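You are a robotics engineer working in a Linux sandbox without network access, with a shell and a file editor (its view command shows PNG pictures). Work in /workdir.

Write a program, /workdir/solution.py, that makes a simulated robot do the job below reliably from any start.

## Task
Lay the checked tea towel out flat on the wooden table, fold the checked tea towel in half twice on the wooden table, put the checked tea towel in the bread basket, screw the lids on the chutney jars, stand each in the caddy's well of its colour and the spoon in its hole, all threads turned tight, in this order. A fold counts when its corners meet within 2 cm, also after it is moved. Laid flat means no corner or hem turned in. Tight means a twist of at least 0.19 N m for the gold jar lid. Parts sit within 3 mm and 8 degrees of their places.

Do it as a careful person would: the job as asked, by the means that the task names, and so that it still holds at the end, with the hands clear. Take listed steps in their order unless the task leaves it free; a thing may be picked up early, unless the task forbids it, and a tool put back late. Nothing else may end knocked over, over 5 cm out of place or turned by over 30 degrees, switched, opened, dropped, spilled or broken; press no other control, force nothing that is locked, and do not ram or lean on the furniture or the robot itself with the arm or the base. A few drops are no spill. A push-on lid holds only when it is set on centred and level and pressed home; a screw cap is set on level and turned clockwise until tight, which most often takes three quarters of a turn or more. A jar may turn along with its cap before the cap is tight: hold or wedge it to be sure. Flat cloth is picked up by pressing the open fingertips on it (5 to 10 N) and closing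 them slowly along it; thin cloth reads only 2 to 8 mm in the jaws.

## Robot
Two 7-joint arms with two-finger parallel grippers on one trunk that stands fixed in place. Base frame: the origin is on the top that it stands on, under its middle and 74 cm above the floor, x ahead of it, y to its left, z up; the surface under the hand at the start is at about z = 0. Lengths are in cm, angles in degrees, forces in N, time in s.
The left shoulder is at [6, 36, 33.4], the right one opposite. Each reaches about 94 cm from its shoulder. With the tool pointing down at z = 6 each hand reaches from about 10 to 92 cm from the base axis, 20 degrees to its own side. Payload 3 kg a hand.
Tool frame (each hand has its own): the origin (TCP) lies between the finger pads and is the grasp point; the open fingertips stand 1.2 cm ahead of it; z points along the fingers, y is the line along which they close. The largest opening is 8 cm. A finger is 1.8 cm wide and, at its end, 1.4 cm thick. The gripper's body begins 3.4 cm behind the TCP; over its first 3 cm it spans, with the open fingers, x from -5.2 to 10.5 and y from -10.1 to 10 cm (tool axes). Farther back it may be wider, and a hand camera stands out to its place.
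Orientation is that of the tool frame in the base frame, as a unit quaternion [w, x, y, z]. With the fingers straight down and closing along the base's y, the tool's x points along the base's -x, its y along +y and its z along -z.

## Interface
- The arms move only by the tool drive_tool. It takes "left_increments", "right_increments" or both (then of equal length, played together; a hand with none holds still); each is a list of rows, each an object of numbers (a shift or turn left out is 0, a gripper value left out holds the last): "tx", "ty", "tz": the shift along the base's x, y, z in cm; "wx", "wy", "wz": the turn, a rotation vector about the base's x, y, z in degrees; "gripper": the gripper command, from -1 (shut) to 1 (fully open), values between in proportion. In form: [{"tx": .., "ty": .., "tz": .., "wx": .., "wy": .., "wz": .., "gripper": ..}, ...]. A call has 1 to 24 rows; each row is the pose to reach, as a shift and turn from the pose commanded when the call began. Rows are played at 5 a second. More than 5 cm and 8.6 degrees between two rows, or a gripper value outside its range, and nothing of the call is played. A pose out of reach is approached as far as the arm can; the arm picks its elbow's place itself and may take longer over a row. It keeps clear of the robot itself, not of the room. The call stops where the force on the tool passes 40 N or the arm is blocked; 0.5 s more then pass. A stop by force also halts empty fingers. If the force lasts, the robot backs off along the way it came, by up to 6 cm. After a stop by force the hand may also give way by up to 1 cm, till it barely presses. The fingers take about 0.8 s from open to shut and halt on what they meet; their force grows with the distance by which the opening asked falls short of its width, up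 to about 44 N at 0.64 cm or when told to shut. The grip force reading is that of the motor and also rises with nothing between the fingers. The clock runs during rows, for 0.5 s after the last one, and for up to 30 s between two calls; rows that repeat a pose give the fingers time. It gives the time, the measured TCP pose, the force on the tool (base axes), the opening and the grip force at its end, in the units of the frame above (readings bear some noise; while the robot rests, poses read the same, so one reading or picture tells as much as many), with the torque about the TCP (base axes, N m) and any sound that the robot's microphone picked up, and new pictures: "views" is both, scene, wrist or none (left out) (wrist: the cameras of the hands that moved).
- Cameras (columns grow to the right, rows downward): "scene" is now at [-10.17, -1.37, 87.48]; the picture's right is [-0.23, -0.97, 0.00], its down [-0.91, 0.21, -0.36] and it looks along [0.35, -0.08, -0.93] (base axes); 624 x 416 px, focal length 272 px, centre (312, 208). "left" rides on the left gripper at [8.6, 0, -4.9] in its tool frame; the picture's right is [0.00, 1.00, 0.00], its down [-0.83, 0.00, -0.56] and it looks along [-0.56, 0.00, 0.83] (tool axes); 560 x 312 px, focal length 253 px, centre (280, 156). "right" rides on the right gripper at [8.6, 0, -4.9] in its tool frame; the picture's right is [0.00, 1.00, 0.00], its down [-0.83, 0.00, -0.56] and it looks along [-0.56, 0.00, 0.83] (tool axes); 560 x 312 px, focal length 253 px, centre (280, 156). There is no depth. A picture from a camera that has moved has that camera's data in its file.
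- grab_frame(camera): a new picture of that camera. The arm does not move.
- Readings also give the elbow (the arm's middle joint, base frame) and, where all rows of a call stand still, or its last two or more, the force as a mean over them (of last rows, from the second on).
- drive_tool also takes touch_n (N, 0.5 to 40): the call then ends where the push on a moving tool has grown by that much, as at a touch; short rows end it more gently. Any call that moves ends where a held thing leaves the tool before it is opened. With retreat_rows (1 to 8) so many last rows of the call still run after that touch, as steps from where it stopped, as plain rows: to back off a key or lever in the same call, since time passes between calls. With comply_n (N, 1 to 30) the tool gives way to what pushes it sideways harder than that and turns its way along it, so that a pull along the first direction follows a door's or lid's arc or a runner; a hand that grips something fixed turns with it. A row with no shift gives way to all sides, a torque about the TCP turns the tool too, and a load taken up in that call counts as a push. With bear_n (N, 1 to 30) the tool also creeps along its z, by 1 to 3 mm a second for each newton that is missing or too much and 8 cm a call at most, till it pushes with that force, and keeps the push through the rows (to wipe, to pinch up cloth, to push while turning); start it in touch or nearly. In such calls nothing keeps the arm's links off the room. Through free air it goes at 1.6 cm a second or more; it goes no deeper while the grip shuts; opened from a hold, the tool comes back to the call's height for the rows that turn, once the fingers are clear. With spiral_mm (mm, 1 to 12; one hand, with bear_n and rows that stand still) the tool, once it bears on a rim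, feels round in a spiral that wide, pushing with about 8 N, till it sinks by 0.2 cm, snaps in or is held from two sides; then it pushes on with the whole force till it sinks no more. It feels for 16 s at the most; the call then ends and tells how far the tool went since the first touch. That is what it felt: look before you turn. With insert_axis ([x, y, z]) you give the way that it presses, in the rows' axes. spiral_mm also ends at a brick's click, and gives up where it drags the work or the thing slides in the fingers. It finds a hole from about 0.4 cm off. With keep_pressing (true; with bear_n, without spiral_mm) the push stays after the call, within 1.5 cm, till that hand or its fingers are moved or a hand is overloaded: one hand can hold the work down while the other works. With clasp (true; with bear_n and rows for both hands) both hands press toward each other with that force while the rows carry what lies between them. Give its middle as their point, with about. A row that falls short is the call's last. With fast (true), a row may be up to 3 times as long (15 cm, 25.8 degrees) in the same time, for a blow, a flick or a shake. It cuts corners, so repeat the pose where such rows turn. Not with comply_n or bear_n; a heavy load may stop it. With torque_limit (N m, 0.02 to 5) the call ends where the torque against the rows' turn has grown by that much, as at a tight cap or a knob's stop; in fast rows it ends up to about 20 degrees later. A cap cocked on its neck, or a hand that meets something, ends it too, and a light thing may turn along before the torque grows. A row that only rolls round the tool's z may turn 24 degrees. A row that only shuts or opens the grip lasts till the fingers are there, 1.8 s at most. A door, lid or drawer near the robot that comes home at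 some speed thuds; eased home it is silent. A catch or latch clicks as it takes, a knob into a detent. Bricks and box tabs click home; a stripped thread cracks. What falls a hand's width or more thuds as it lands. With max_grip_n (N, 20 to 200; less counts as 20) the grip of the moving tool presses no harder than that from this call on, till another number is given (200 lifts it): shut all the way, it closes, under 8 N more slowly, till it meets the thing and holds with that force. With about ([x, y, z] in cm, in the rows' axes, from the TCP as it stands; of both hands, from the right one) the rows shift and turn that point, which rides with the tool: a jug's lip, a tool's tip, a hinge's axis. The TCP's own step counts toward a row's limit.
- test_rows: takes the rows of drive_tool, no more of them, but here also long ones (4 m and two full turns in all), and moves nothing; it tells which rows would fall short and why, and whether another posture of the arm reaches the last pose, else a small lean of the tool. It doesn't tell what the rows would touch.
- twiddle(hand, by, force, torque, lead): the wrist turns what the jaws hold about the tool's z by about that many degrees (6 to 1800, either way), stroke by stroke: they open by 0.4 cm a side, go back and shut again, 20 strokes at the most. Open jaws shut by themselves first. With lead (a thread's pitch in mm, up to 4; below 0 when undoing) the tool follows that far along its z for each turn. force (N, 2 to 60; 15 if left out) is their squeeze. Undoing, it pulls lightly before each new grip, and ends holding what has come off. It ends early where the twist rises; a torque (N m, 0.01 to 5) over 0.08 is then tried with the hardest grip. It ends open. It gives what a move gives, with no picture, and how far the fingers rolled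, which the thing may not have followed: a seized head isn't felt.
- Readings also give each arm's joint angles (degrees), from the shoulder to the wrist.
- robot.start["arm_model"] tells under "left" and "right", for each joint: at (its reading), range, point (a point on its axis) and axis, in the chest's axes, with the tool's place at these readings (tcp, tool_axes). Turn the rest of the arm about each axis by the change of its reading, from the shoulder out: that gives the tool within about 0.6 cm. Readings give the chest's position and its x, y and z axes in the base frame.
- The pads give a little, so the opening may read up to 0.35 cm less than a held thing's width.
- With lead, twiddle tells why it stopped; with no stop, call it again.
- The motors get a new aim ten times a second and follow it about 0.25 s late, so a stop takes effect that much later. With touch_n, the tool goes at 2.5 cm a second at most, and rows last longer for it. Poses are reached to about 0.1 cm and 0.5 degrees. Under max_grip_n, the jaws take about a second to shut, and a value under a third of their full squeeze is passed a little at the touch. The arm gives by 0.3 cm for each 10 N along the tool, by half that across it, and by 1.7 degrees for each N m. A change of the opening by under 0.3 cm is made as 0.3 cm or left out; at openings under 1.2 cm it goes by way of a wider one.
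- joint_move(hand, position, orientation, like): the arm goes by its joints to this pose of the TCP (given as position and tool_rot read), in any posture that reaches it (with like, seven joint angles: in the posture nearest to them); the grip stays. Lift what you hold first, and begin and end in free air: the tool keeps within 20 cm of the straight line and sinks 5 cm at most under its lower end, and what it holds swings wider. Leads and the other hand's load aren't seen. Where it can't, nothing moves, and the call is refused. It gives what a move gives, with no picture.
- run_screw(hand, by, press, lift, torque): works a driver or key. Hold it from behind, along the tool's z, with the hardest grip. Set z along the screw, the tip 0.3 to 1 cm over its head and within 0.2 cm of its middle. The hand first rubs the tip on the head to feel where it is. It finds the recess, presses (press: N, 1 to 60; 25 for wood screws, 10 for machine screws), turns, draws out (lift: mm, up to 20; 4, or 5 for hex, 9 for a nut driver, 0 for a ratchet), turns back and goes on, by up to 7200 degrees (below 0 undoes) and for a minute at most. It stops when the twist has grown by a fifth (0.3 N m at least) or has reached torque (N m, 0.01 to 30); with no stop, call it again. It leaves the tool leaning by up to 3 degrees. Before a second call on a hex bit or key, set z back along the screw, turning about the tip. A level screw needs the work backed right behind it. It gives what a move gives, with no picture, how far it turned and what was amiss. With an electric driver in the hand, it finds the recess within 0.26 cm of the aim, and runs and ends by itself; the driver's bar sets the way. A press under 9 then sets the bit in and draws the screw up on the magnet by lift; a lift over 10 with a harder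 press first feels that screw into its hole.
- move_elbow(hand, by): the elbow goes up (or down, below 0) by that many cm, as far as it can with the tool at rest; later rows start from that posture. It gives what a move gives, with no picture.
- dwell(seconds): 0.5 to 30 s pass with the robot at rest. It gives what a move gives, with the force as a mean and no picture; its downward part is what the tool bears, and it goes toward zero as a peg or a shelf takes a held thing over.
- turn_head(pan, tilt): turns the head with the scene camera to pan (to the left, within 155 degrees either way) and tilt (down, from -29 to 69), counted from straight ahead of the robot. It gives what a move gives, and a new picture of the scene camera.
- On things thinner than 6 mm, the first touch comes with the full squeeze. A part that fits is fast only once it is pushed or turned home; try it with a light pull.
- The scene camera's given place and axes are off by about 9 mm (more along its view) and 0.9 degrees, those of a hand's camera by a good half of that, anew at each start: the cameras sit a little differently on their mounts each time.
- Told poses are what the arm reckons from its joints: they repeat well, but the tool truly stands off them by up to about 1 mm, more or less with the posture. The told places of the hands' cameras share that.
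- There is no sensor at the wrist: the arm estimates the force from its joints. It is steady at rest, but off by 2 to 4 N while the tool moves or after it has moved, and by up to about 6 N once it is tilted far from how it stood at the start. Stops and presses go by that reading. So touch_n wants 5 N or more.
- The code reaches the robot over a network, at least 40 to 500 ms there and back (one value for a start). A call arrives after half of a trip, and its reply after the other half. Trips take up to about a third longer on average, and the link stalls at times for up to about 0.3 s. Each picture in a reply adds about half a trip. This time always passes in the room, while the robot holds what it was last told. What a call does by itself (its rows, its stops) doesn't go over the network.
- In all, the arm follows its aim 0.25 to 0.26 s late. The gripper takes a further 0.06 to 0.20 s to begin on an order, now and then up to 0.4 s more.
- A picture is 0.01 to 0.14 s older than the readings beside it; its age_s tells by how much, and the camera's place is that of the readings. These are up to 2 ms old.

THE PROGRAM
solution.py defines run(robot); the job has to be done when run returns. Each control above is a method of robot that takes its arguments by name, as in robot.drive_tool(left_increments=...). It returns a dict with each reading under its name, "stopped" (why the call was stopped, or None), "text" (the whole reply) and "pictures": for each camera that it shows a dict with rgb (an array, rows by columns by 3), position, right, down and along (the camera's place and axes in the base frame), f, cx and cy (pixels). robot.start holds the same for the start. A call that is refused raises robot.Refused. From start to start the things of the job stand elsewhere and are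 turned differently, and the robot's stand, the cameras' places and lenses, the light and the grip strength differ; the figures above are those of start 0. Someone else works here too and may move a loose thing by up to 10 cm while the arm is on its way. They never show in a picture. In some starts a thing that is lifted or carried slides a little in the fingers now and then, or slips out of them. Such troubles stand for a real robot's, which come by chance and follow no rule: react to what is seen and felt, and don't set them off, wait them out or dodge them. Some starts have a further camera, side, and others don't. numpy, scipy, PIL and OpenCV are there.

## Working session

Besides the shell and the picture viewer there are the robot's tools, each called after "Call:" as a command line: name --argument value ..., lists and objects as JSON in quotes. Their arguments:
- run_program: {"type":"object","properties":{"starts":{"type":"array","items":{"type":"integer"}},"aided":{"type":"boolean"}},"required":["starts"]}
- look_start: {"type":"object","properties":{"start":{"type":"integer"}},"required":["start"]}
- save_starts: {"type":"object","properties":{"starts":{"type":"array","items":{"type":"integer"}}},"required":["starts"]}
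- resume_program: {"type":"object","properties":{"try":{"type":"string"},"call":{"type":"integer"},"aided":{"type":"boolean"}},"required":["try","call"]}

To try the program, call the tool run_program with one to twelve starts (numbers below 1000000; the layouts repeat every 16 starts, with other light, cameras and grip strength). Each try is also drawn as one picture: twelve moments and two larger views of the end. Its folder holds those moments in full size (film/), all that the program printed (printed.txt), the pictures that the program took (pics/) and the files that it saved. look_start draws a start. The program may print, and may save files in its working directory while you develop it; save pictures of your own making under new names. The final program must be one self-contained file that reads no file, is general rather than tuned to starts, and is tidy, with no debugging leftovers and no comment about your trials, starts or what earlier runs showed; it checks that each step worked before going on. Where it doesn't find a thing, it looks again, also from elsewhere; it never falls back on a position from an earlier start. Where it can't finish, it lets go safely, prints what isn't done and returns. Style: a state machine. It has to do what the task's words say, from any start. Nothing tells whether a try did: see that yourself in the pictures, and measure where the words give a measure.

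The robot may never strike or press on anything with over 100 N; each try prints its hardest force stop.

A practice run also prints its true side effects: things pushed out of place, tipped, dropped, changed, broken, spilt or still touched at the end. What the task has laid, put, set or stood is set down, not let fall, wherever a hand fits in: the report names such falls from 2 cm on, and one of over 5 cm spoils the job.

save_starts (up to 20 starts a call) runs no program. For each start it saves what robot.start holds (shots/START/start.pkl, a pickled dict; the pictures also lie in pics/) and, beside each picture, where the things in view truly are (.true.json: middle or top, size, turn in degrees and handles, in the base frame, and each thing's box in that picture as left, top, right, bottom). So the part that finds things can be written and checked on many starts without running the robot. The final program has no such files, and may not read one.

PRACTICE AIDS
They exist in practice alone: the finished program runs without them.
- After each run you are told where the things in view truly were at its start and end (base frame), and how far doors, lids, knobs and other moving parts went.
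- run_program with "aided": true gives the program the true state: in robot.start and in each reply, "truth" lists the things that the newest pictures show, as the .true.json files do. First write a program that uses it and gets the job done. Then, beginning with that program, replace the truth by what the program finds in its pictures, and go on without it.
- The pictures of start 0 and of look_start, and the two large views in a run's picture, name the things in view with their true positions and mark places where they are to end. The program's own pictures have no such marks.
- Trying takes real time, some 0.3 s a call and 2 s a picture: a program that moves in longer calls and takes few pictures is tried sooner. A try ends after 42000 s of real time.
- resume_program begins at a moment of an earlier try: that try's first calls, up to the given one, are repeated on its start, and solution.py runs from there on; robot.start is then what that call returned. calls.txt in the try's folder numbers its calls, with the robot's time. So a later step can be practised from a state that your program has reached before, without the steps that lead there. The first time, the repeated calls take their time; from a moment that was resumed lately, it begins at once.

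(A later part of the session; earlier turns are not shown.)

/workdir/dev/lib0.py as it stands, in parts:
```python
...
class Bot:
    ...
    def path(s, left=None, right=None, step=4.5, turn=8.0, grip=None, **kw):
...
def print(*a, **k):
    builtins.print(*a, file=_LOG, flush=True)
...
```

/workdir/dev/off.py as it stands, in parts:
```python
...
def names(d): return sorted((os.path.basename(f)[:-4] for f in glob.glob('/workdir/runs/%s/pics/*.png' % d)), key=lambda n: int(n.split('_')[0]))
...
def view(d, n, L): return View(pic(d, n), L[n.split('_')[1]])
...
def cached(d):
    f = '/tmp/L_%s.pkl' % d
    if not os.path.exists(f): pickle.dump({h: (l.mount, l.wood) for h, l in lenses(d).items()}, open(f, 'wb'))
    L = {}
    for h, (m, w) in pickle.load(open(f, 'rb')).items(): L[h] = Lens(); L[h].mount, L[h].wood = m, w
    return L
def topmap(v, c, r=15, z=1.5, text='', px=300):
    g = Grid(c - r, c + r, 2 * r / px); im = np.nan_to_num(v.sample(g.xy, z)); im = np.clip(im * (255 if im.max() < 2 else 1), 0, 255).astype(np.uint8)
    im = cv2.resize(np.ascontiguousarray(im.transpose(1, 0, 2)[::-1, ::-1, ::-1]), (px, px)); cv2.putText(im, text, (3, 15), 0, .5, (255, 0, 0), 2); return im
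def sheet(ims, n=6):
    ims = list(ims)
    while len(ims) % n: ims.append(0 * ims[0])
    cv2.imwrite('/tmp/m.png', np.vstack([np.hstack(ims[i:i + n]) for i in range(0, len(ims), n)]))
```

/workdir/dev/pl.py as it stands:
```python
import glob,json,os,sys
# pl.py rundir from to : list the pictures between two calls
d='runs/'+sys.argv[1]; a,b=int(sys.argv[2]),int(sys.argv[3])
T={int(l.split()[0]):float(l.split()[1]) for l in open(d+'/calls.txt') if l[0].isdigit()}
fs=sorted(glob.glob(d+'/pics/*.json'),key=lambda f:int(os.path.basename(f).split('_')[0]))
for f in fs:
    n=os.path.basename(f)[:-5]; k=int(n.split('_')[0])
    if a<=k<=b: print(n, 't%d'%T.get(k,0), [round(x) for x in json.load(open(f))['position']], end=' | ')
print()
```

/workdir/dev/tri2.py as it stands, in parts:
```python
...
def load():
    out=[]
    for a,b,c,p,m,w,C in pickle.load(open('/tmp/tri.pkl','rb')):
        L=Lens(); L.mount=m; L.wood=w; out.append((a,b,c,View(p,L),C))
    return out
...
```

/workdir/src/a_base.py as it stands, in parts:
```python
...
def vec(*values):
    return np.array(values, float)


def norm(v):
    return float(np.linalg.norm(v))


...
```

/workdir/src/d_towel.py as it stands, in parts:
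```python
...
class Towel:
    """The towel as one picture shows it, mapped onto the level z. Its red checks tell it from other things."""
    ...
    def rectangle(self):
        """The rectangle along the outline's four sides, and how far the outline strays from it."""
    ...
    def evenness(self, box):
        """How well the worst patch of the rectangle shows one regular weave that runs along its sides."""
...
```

```bash
cd /workdir; cat dev/off.py | head -60; for d in runs/2{02,08,15,17}_start*; do echo -n "$(basename $d):$(tail -1 $d/calls.txt | awk '{printf "%d", $2}'):$(ls $d/pics 2>/dev/null | wc -l) "; done; echo; grep -n "def notch" -A14 src/d_towel.py; grep -n "def evenness" -A26 src/d_towel.py; grep -n "def corners" -A22 src/d_towel.py; python3 dev/pl.py 217_start138 210 256;  python3 dev/pl.py 217_start138 430 475
```

```text
import glob, json, os, sys, cv2, numpy as np
exec(''.join(open(f).read() for f in sorted(glob.glob('/workdir/src/[a-h]_*.py'))))
sys.path.insert(0, '/workdir/dev')
from data import grid as montage
np.set_printoptions(precision=2, suppress=True, linewidth=200)
def names(d): return sorted((os.path.basename(f)[:-4] for f in glob.glob('/workdir/runs/%s/pics/*.png' % d)), key=lambda n: int(n.split('_')[0]))
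def pic(d, n):
    f = '/workdir/runs/%s/pics/%s' % (d, n); j = json.load(open(f + '.json')); j['rgb'] = cv2.imread(f + '.png')[..., ::-1].copy(); return j
def lenses(d):
    """calibrated from the run's first pictures"""
    L = {h: Lens() for h in HANDS}; L['scene'] = Lens()
    for h in HANDS:
        S = []
        for n in [n for n in names(d) if n.endswith(h) and 0 < int(n.split('_')[0]) < 60][:7]:
            v = View(pic(d, n), L[h]); w = find_empty_wells(v, BENCH, 25)
            if w is not None: S.append((v, np.array(w)))
        calibrate(L[h], S)
    return L
def view(d, n, L): return View(pic(d, n), L[n.split('_')[1]])
import pickle
def cached(d):
    f = '/tmp/L_%s.pkl' % d
    if not os.path.exists(f): pickle.dump({h: (l.mount, l.wood) for h, l in lenses(d).items()}, open(f, 'wb'))
    L = {}
    for h, (m, w) in pickle.load(open(f, 'rb')).items(): L[h] = Lens(); L[h].mount, L[h].wood = m, w
    return L
def topmap(v, c, r=15, z=1.5, text='', px=300):
    g = Grid(c - r, c + r, 2 * r / px); im = np.nan_to_num(v.sample(g.xy, z)); im = np.clip(im * (255 if im.max() < 2 else 1), 0, 255).astype(np.uint8)
    im = cv2.resize(np.ascontiguousarray(im.transpose(1, 0, 2)[::-1, ::-1, ::-1]), (px, px)); cv2.putText(im, text, (3, 15), 0, .5, (255, 0, 0), 2); return im
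def sheet(ims, n=6):
    ims = list(ims)
    while len(ims) % n: ims.append(0 * ims[0])
    cv2.imwrite('/tmp/m.png', np.vstack([np.hstack(ims[i:i + n]) for i in range(0, len(ims), n)]))
202_start77:1412:206 202_start78:1123:172 202_start79:898:140 202_start80:2421:308 202_start81:1610:224 202_start82:1563:220 202_start83:1702:224 202_start84:2737:312 202_start85:836:136 202_start86:841:136 202_start87:935:140 202_start88:983:138 208_start116:946:142 208_start89:960:138 208_start90:860:140 208_start91:1186:166 208_start92:1542:194 208_start93:1174:160 208_start94:833:134 208_start95:898:136 208_start96:1209:172 208_start97:1077:138 208_start98:1049:178 208_start99:2354:200 215_start117:859:138 215_start118:920:138 215_start119:976:136 215_start120:2689:446 215_start121:990:160 215_start122:883:140 215_start123:868:134 215_start124:950:136 215_start125:846:138 215_start126:1059:142 215_start127:848:146 215_start128:899:136 217_start120:1013:144 217_start129:854:138 217_start130:907:138 217_start131:973:170 217_start132:943:164 217_start133:868:134 217_start134:883:138 217_start135:855:140 217_start136:832:138 217_start137:920:134 217_start138:2319:292 217_start139:1227:180 
182:    def notch(self, box):
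183-        """How wide the step is that layers which don't meet leave at the rectangle's far left corner."""
184-        first, second = (self.outline[(self.outline @ toward(box.yaw + turn)).argmax()] for turn in (20, 70))
185-        return norm(first - second)
186-
187-    def evenness(self, box):
188-        """How well the worst patch of the rectangle shows one regular weave that runs along its sides."""
189-        steps = np.arange(-2.8, 2.9, 0.4)
190-        patch = np.array(list(itertools.product(steps, steps)))
191-        phases = np.arange(0, 2 * CHECK, CHECK / 6)
192-        weaves = np.array([checks(*(patch + phase).T) for phase in itertools.product(phases, phases)])
193-        spans = [np.linspace(3.4 - size / 2, size / 2 - 3.4, round(size / 3.5)) for size in (box.depth, box.breadth)]
194-        return min(correlation(weaves, self.grid.at(self.redness, box.point(*(patch + middle).T))).max()
195-                   for middle in itertools.product(*spans))
196-
187:    def evenness(self, box):
188-        """How well the worst patch of the rectangle shows one regular weave that runs along its sides."""
189-        steps = np.arange(-2.8, 2.9, 0.4)
190-        patch = np.array(list(itertools.product(steps, steps)))
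191-        phases = np.arange(0, 2 * CHECK, CHECK / 6)
192-        weaves = np.array([checks(*(patch + phase).T) for phase in itertools.product(phases, phases)])
193-        spans = [np.linspace(3.4 - size / 2, size / 2 - 3.4, round(size / 3.5)) for size in (box.depth, box.breadth)]
194-        return min(correlation(weaves, self.grid.at(self.redness, box.point(*(patch + middle).T))).max()
195-                   for middle in itertools.product(*spans))
196-
197-
198-def fit_end(outline, end, way, breadth):
199-    """Fits the end of a strip about this broad to points of its outline; returns its middle and the way toward it."""
200-    expected = breadth
201-    for _ in range(12):
202-        along, across = ((outline - end) @ np.array([way, left_of(way)]).T).T
203-        beside, side = np.abs(across) - breadth / 2, np.sign(across)
204-        front = along > beside
205-        gaps = np.where(front, along, beside)
206-        used = (along > -9) & (np.abs(gaps) < 4) & (np.hypot(along, beside) > 2)
207-        if min((used & front).sum(), (used & ~front).sum()) < 15:
208-            raise Setback("the edge to fold onto is not to be seen")
209-        slopes = np.c_[front, ~front * side, ~front / 2, np.where(front, -across, side * along)]
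210-        weights = used / np.sqrt(np.maximum(np.abs(gaps), 0.15))
211-        ahead, left, wider, turn = np.linalg.lstsq(np.r_[slopes * weights[:, None], [(0, 0, 2, 0)]],
212-                                                   np.r_[gaps * weights, 2 * (expected - breadth)], rcond=None)[0]
213-        end, way, breadth = end + ahead * way + left * left_of(way), toward(heading(way) + math.degrees(turn)), breadth + wider
26:    def corners(self):
27-        return self.point(self.depth / 2 * vec(-1, -1, 1, 1), self.breadth / 2 * vec(-1, 1, 1, -1))
28-
29-    def local(self, xy):
30-        return (xy - self.centre) @ np.array([self.ahead, self.left]).T
31-
32-    def contains(self, xy, margin=0.0):
33-        return bool((np.abs(self.local(xy)) < vec(self.depth, self.breadth) / 2 + margin).all())
34-
35-    def clip(self, xy, inset):
36-        """The nearest point that lies at least this far inside."""
37-        room = vec(self.depth, self.breadth) / 2 - inset
38-        return self.point(*np.clip(self.local(xy), -room, room))
39-
40-
41-def checks(along, across):
42-    """The redness of the weave at these distances from the outer edges of a red check."""
43-    first, second = (np.clip(0.5 + 1.5 * np.sin(np.pi * d / CHECK), 0, 1) for d in (along, across))
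44-    return 0.25 * (first + second) + 0.5 * first * second
45-
46-
47-def woodiness(red, yellow):
48-    """A measure of colour that is lower for both the white and the red of the cloth than for the wood next to it."""
--
101:    def corners(self, least=0.72):
102-        """The true corners that lie flat and free, the clearest first."""
103-        cover = self.grid.at(self.grid.mean_over(self.mask, 2.0), self.outline)
104-        peaks = (cover == ndimage.minimum_filter1d(cover, 31, mode="wrap")) & (cover > 0.15) & (cover < 0.4)
105-        peaks &= self.grid.at(self.in_sight, self.outline) > 0.9
106-        fitted = sorted((self.fit_corner(xy) for xy in self.outline[peaks]), key=lambda corner: -corner.likeness)
107-        return [corner for i, corner in enumerate(fitted)
108-                if corner.likeness > least and all(norm(corner.xy - other.xy) > 2 for other in fitted[:i])]
109-
110-    def inward_at(self, xy, radius):
111-        close = (self.mask > 0) & (np.linalg.norm(self.grid.xy - xy, axis=2) < radius)
112-        return heading(self.grid.xy[close].mean(axis=0) - xy)
113-
114-    def fit_corner(self, guess):
115-        """Fits two square edges to the outline here and compares the cloth between them with the weave."""
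116-        steps = np.arange(0.3, 4.6, 0.3)
117-        rim = np.concatenate([np.c_[steps, 0 * steps + gap] for gap in (0.2, 0.45, -0.2, -0.45)])
118-        rim, side = np.r_[rim, rim[:, ::-1]], np.tile(np.sign(rim[:, 1]), 2)
119-        shifts, inward = np.arange(-0.75, 0.76, 0.15), self.inward_at(guess, 3.5)
120-        places = guess + np.array(list(itertools.product(shifts, shifts)))
121-        best = (-1.0,)
122-        for angle in inward + np.arange(-12, 12.1, 2):
123-            edges = np.array([toward(angle - 45), toward(angle + 45)])
213_left t373 [50, 29, 47] | 220_left t383 [45, 57, 17] | 229_left t415 [48, 57, 19] | 230_right t420 [48, 5, 21] | 253_left t473 [50, 29, 47] | 256_left t477 [47, 52, 18] | 
434_left t899 [50, 29, 47] | 441_left t911 [45, 57, 18] | 448_left t924 [48, 57, 19] | 449_right t929 [48, 5, 21] | 471_left t989 [50, 29, 47] | 475_left t1004 [70, 11, 18] | 
```

```bash
cd /workdir; cat > dev/f1.py <<'E'
exec(open('/workdir/dev/off.py').read())
from multiprocessing import Pool
cv2.setNumThreads(1)
def one(d):
    L=cached(d); N=names(d); P=[np.array(json.load(open('/workdir/runs/%s/pics/%s.json'%(d,n)))['position']) for n in N]; out=[]
    for i in range(2,len(N)-1):
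        if N[i].endswith('right') and norm(P[i]-(48,5,21))<4 and norm(P[i-1]-(48,57,19))<4 and P[i+1][2]>40:
            v=view(d,N[i+1],L); T=Towel(v,vec(54,32),32)
            if not T.found: continue
            box,s=T.rectangle(); e=T.evenness(box) if min(box.depth,box.breadth)>8 else 0
            out.append((d,N[i-1],N[i],N[i+1],e,box.depth,box.breadth,topmap(v,box.centre,23,.3,'%s %s e%.2f'%(d.split('start')[1],N[i+1],e),380)))
    return out
D=[os.path.basename(x) for r in ('202','208','215','217') for x in sorted(glob.glob('/workdir/runs/%s_start*'%r))]
with Pool(2) as Pl: R=sum(Pl.map(one,D),[])
print(len(R)); bad=[r for r in R if r[4]<.8]
for r in bad: print(r[:4],'%.2f %.1f %.1f'%r[4:7])
sheet([r[-1] for r in bad],4)
E
time python3 dev/f1.py; python3 dev/pl.py 217_start139 90 480
```

```text
58
('202_start80', '274_left', '275_right', '296_left') 0.41 15.0 39.9
('202_start80', '960_left', '961_right', '982_left') 0.75 16.1 40.0
('202_start83', '214_left', '215_right', '238_left') 0.51 15.7 40.2
('217_start138', '229_left', '230_right', '253_left') 0.28 15.8 39.6
('217_start138', '448_left', '449_right', '471_left') 0.34 15.6 39.7
('217_start138', '865_left', '866_right', '887_left') 0.72 16.1 40.2
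096_left t100 [31, -14, 38] | 099_left t105 [41, -18, 18] | 115_right t150 [46, 14, 32] | 118_right t154 [47, 7, 18] | 136_left t197 [50, 29, 47] | 140_left t200 [54, 37, 18] | 165_left t275 [50, 29, 47] | 168_left t282 [73, 51, 18] | 182_right t302 [46, 14, 32] | 185_right t309 [37, 11, 20] | 202_left t354 [50, 29, 47] | 211_left t381 [50, 29, 47] | 215_left t387 [50, 29, 47] | 219_left t395 [65, 19, 18] | 232_right t428 [46, 14, 32] | 235_right t435 [48, 6, 18] | 251_left t467 [50, 29, 47] | 254_left t476 [54, 38, 18] | 276_left t514 [50, 29, 47] | 282_left t522 [47, 54, 18] | 283_right t523 [47, 2, 18] | 304_left t573 [50, 29, 47] | 313_left t588 [50, 29, 47] | 321_left t602 [50, 29, 47] | 327_left t614 [43, 52, 18] | 328_right t614 [48, -1, 18] | 349_left t663 [50, 29, 47] | 357_left t674 [50, 29, 47] | 366_left t692 [50, 29, 47] | 372_left t703 [45, 57, 17] | 380_left t724 [48, 56, 19] | 381_right t730 [48, 5, 22] | 403_left t771 [49, 29, 47] | 412_left t782 [43, 41, 36] | 421_left t801 [46, 47, 36] | 436_left t841 [56, 45, 36] | 444_left t852 [56, 45, 36] | 452_left t866 [56, 41, 36] | 460_left t878 [56, 45, 36] | 470_right t895 [25, -55, 42] | 
real	0m6.519s
user	0m9.089s
sys	0m1.003s
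```

View /tmp/m.png

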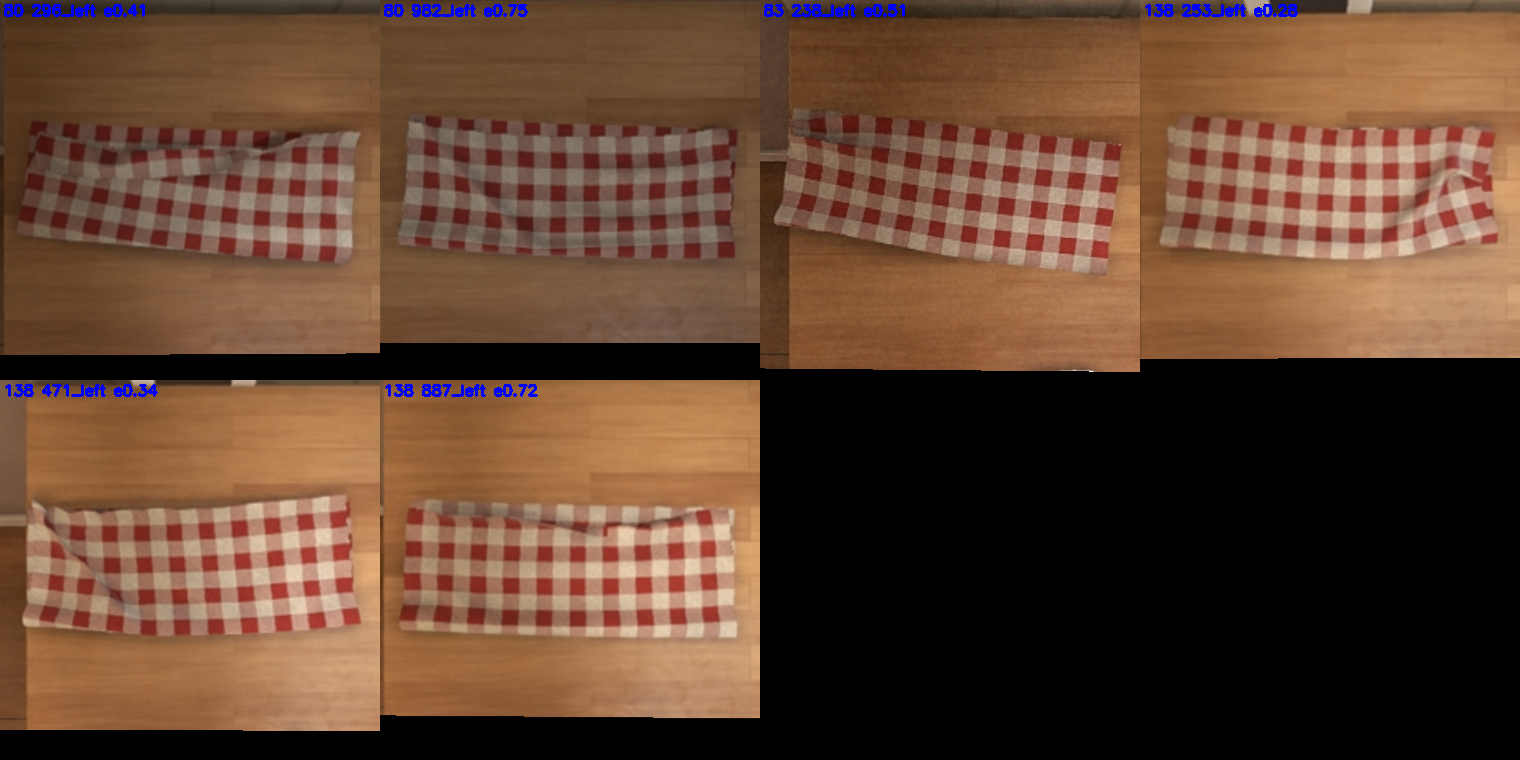

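```bash
cd /workdir; md5sum solution.py runs/217_start139/solution.py; python3 dev/lint.py | head -4; grep -n -E "^import|^from" solution.py; grep -n -i -E "truth|pickle|imwrite|imread|\.save\(|[^_]open\(|TODO|debug|print\(" solution.py; head -24 solution.py
python3 - <<'E'
import cv2,numpy as np,glob,os
fs=sorted(glob.glob('runs/217_start132/pics/*.png'),key=lambda f:int(os.path.basename(f).split('_')[0]))[-25:]
ims=[]
for f in fs:
    im=cv2.resize(cv2.imread(f),(380,212)); cv2.putText(im,os.path.basename(f)[:-4],(5,20),0,.6,(255,255,255),2); ims.append(im)
cv2.imwrite('/tmp/m.png',np.vstack([np.hstack(ims[i:i+5]) for i in range(0,25,5)]))
E
```

```text
a0466266b0c39f8825d955091c23648e  solution.py
a0466266b0c39f8825d955091c23648e  runs/217_start139/solution.py
unused ['run']
caddy_in unused ['places'] undefined []
self attrs undefined set()
long []
7:import contextlib
8:import itertools
9:import math
10:from functools import partial
12:import cv2
13:import numpy as np
14:from scipy import ndimage
15:from scipy.optimize import least_squares, minimize
16:from scipy.spatial.transform import Rotation
2361:            print(f"{state.__name__}: {setback}")
2383:    print("Not done: " + "; ".join(undone) + "." if undone else "The job is done.")
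"""Folds the tea towel into the bread basket, closes the chutney jars and fills the caddy.

Lengths are in cm, angles in degrees and forces in N, all in the base frame. A pose is
[x, y, z, yaw, lean, roll]: with the last three at zero the fingers point down and close along y;
lean tips them toward the heading `yaw` (away from the hand camera), roll toward `yaw` + 90.
"""
import contextlib
import itertools
import math
from functools import partial

import cv2
import numpy as np
from scipy import ndimage
from scipy.optimize import least_squares, minimize
from scipy.spatial.transform import Rotation

HANDS = ("left", "right")
SHOULDER = {"left": np.array([6.0, 36.0]), "right": np.array([6.0, -36.0])}
MID_YAW = {"left": -45.0, "right": 45.0}  # middle of the wrist's range, counted from the arm's heading
YAW_RANGE = 135.0
MAX_ROWS = 24
ROW_KEYS = ("tx", "ty", "tz", "wx", "wy", "wz")
```

View /tmp/m.png

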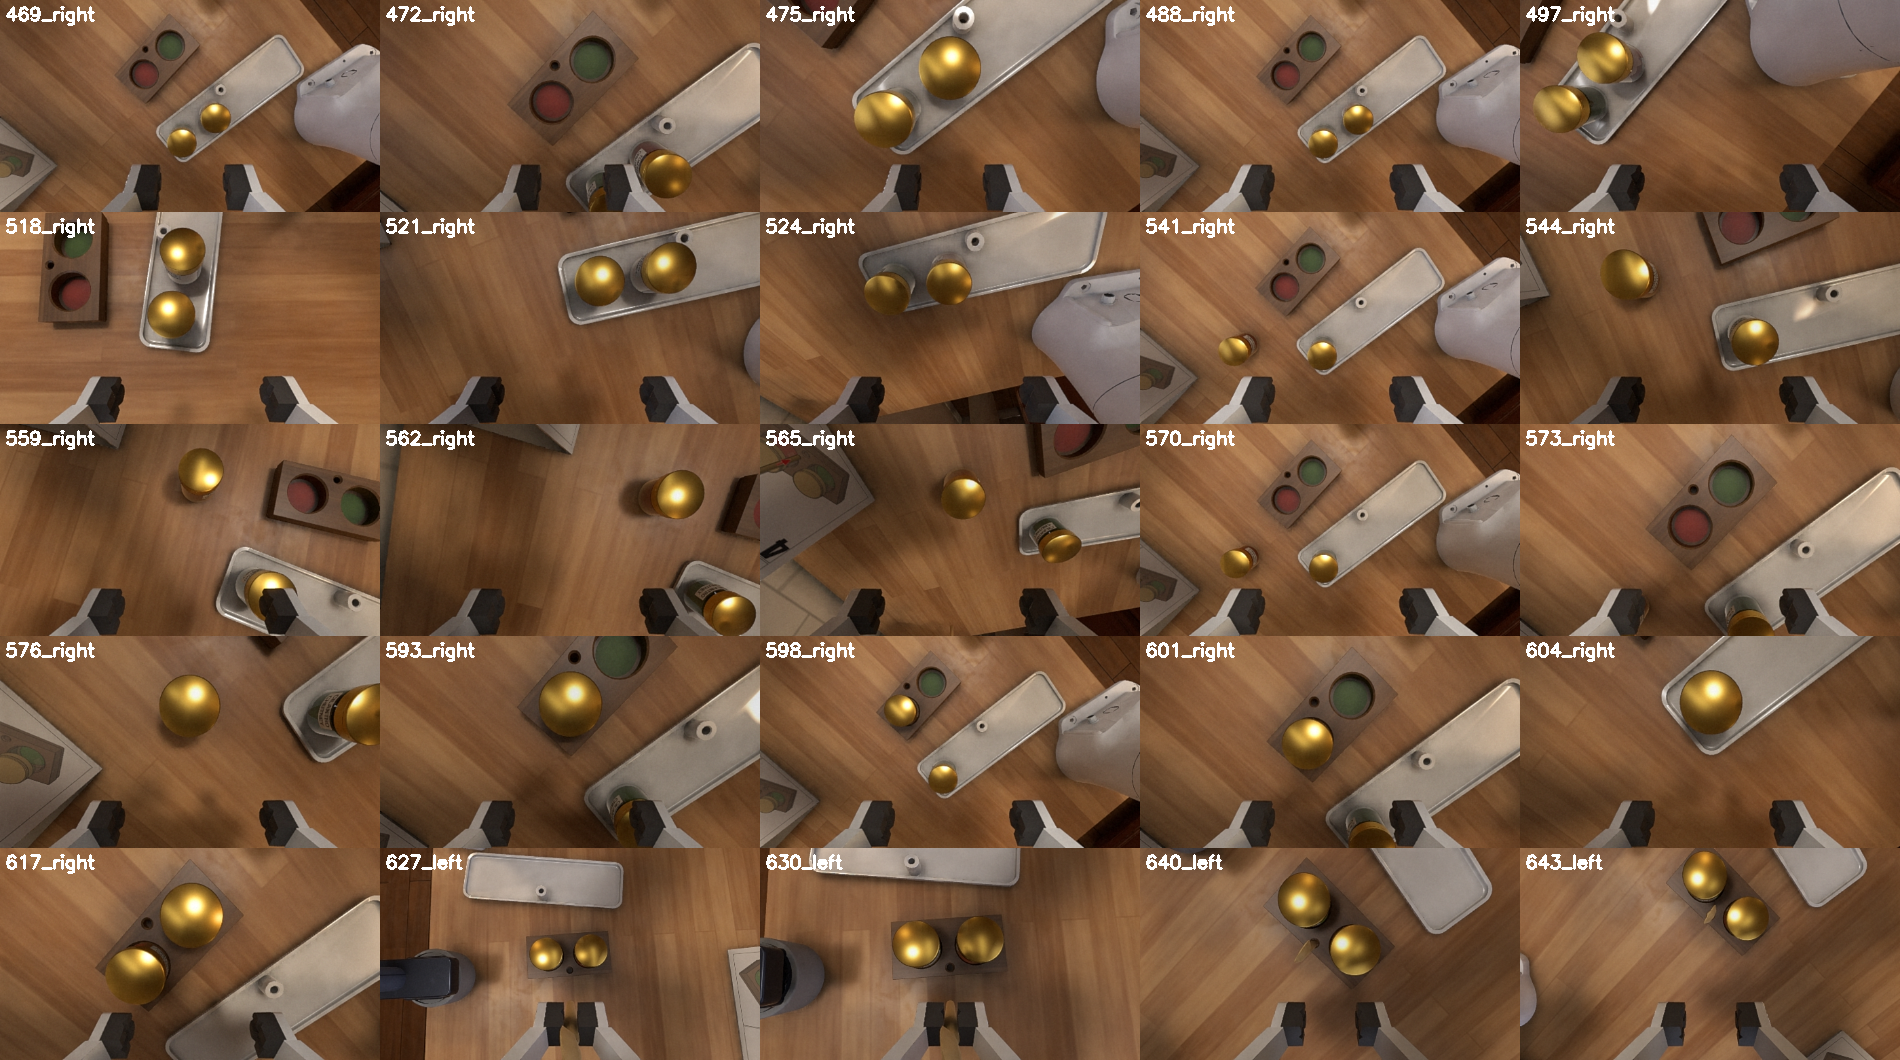

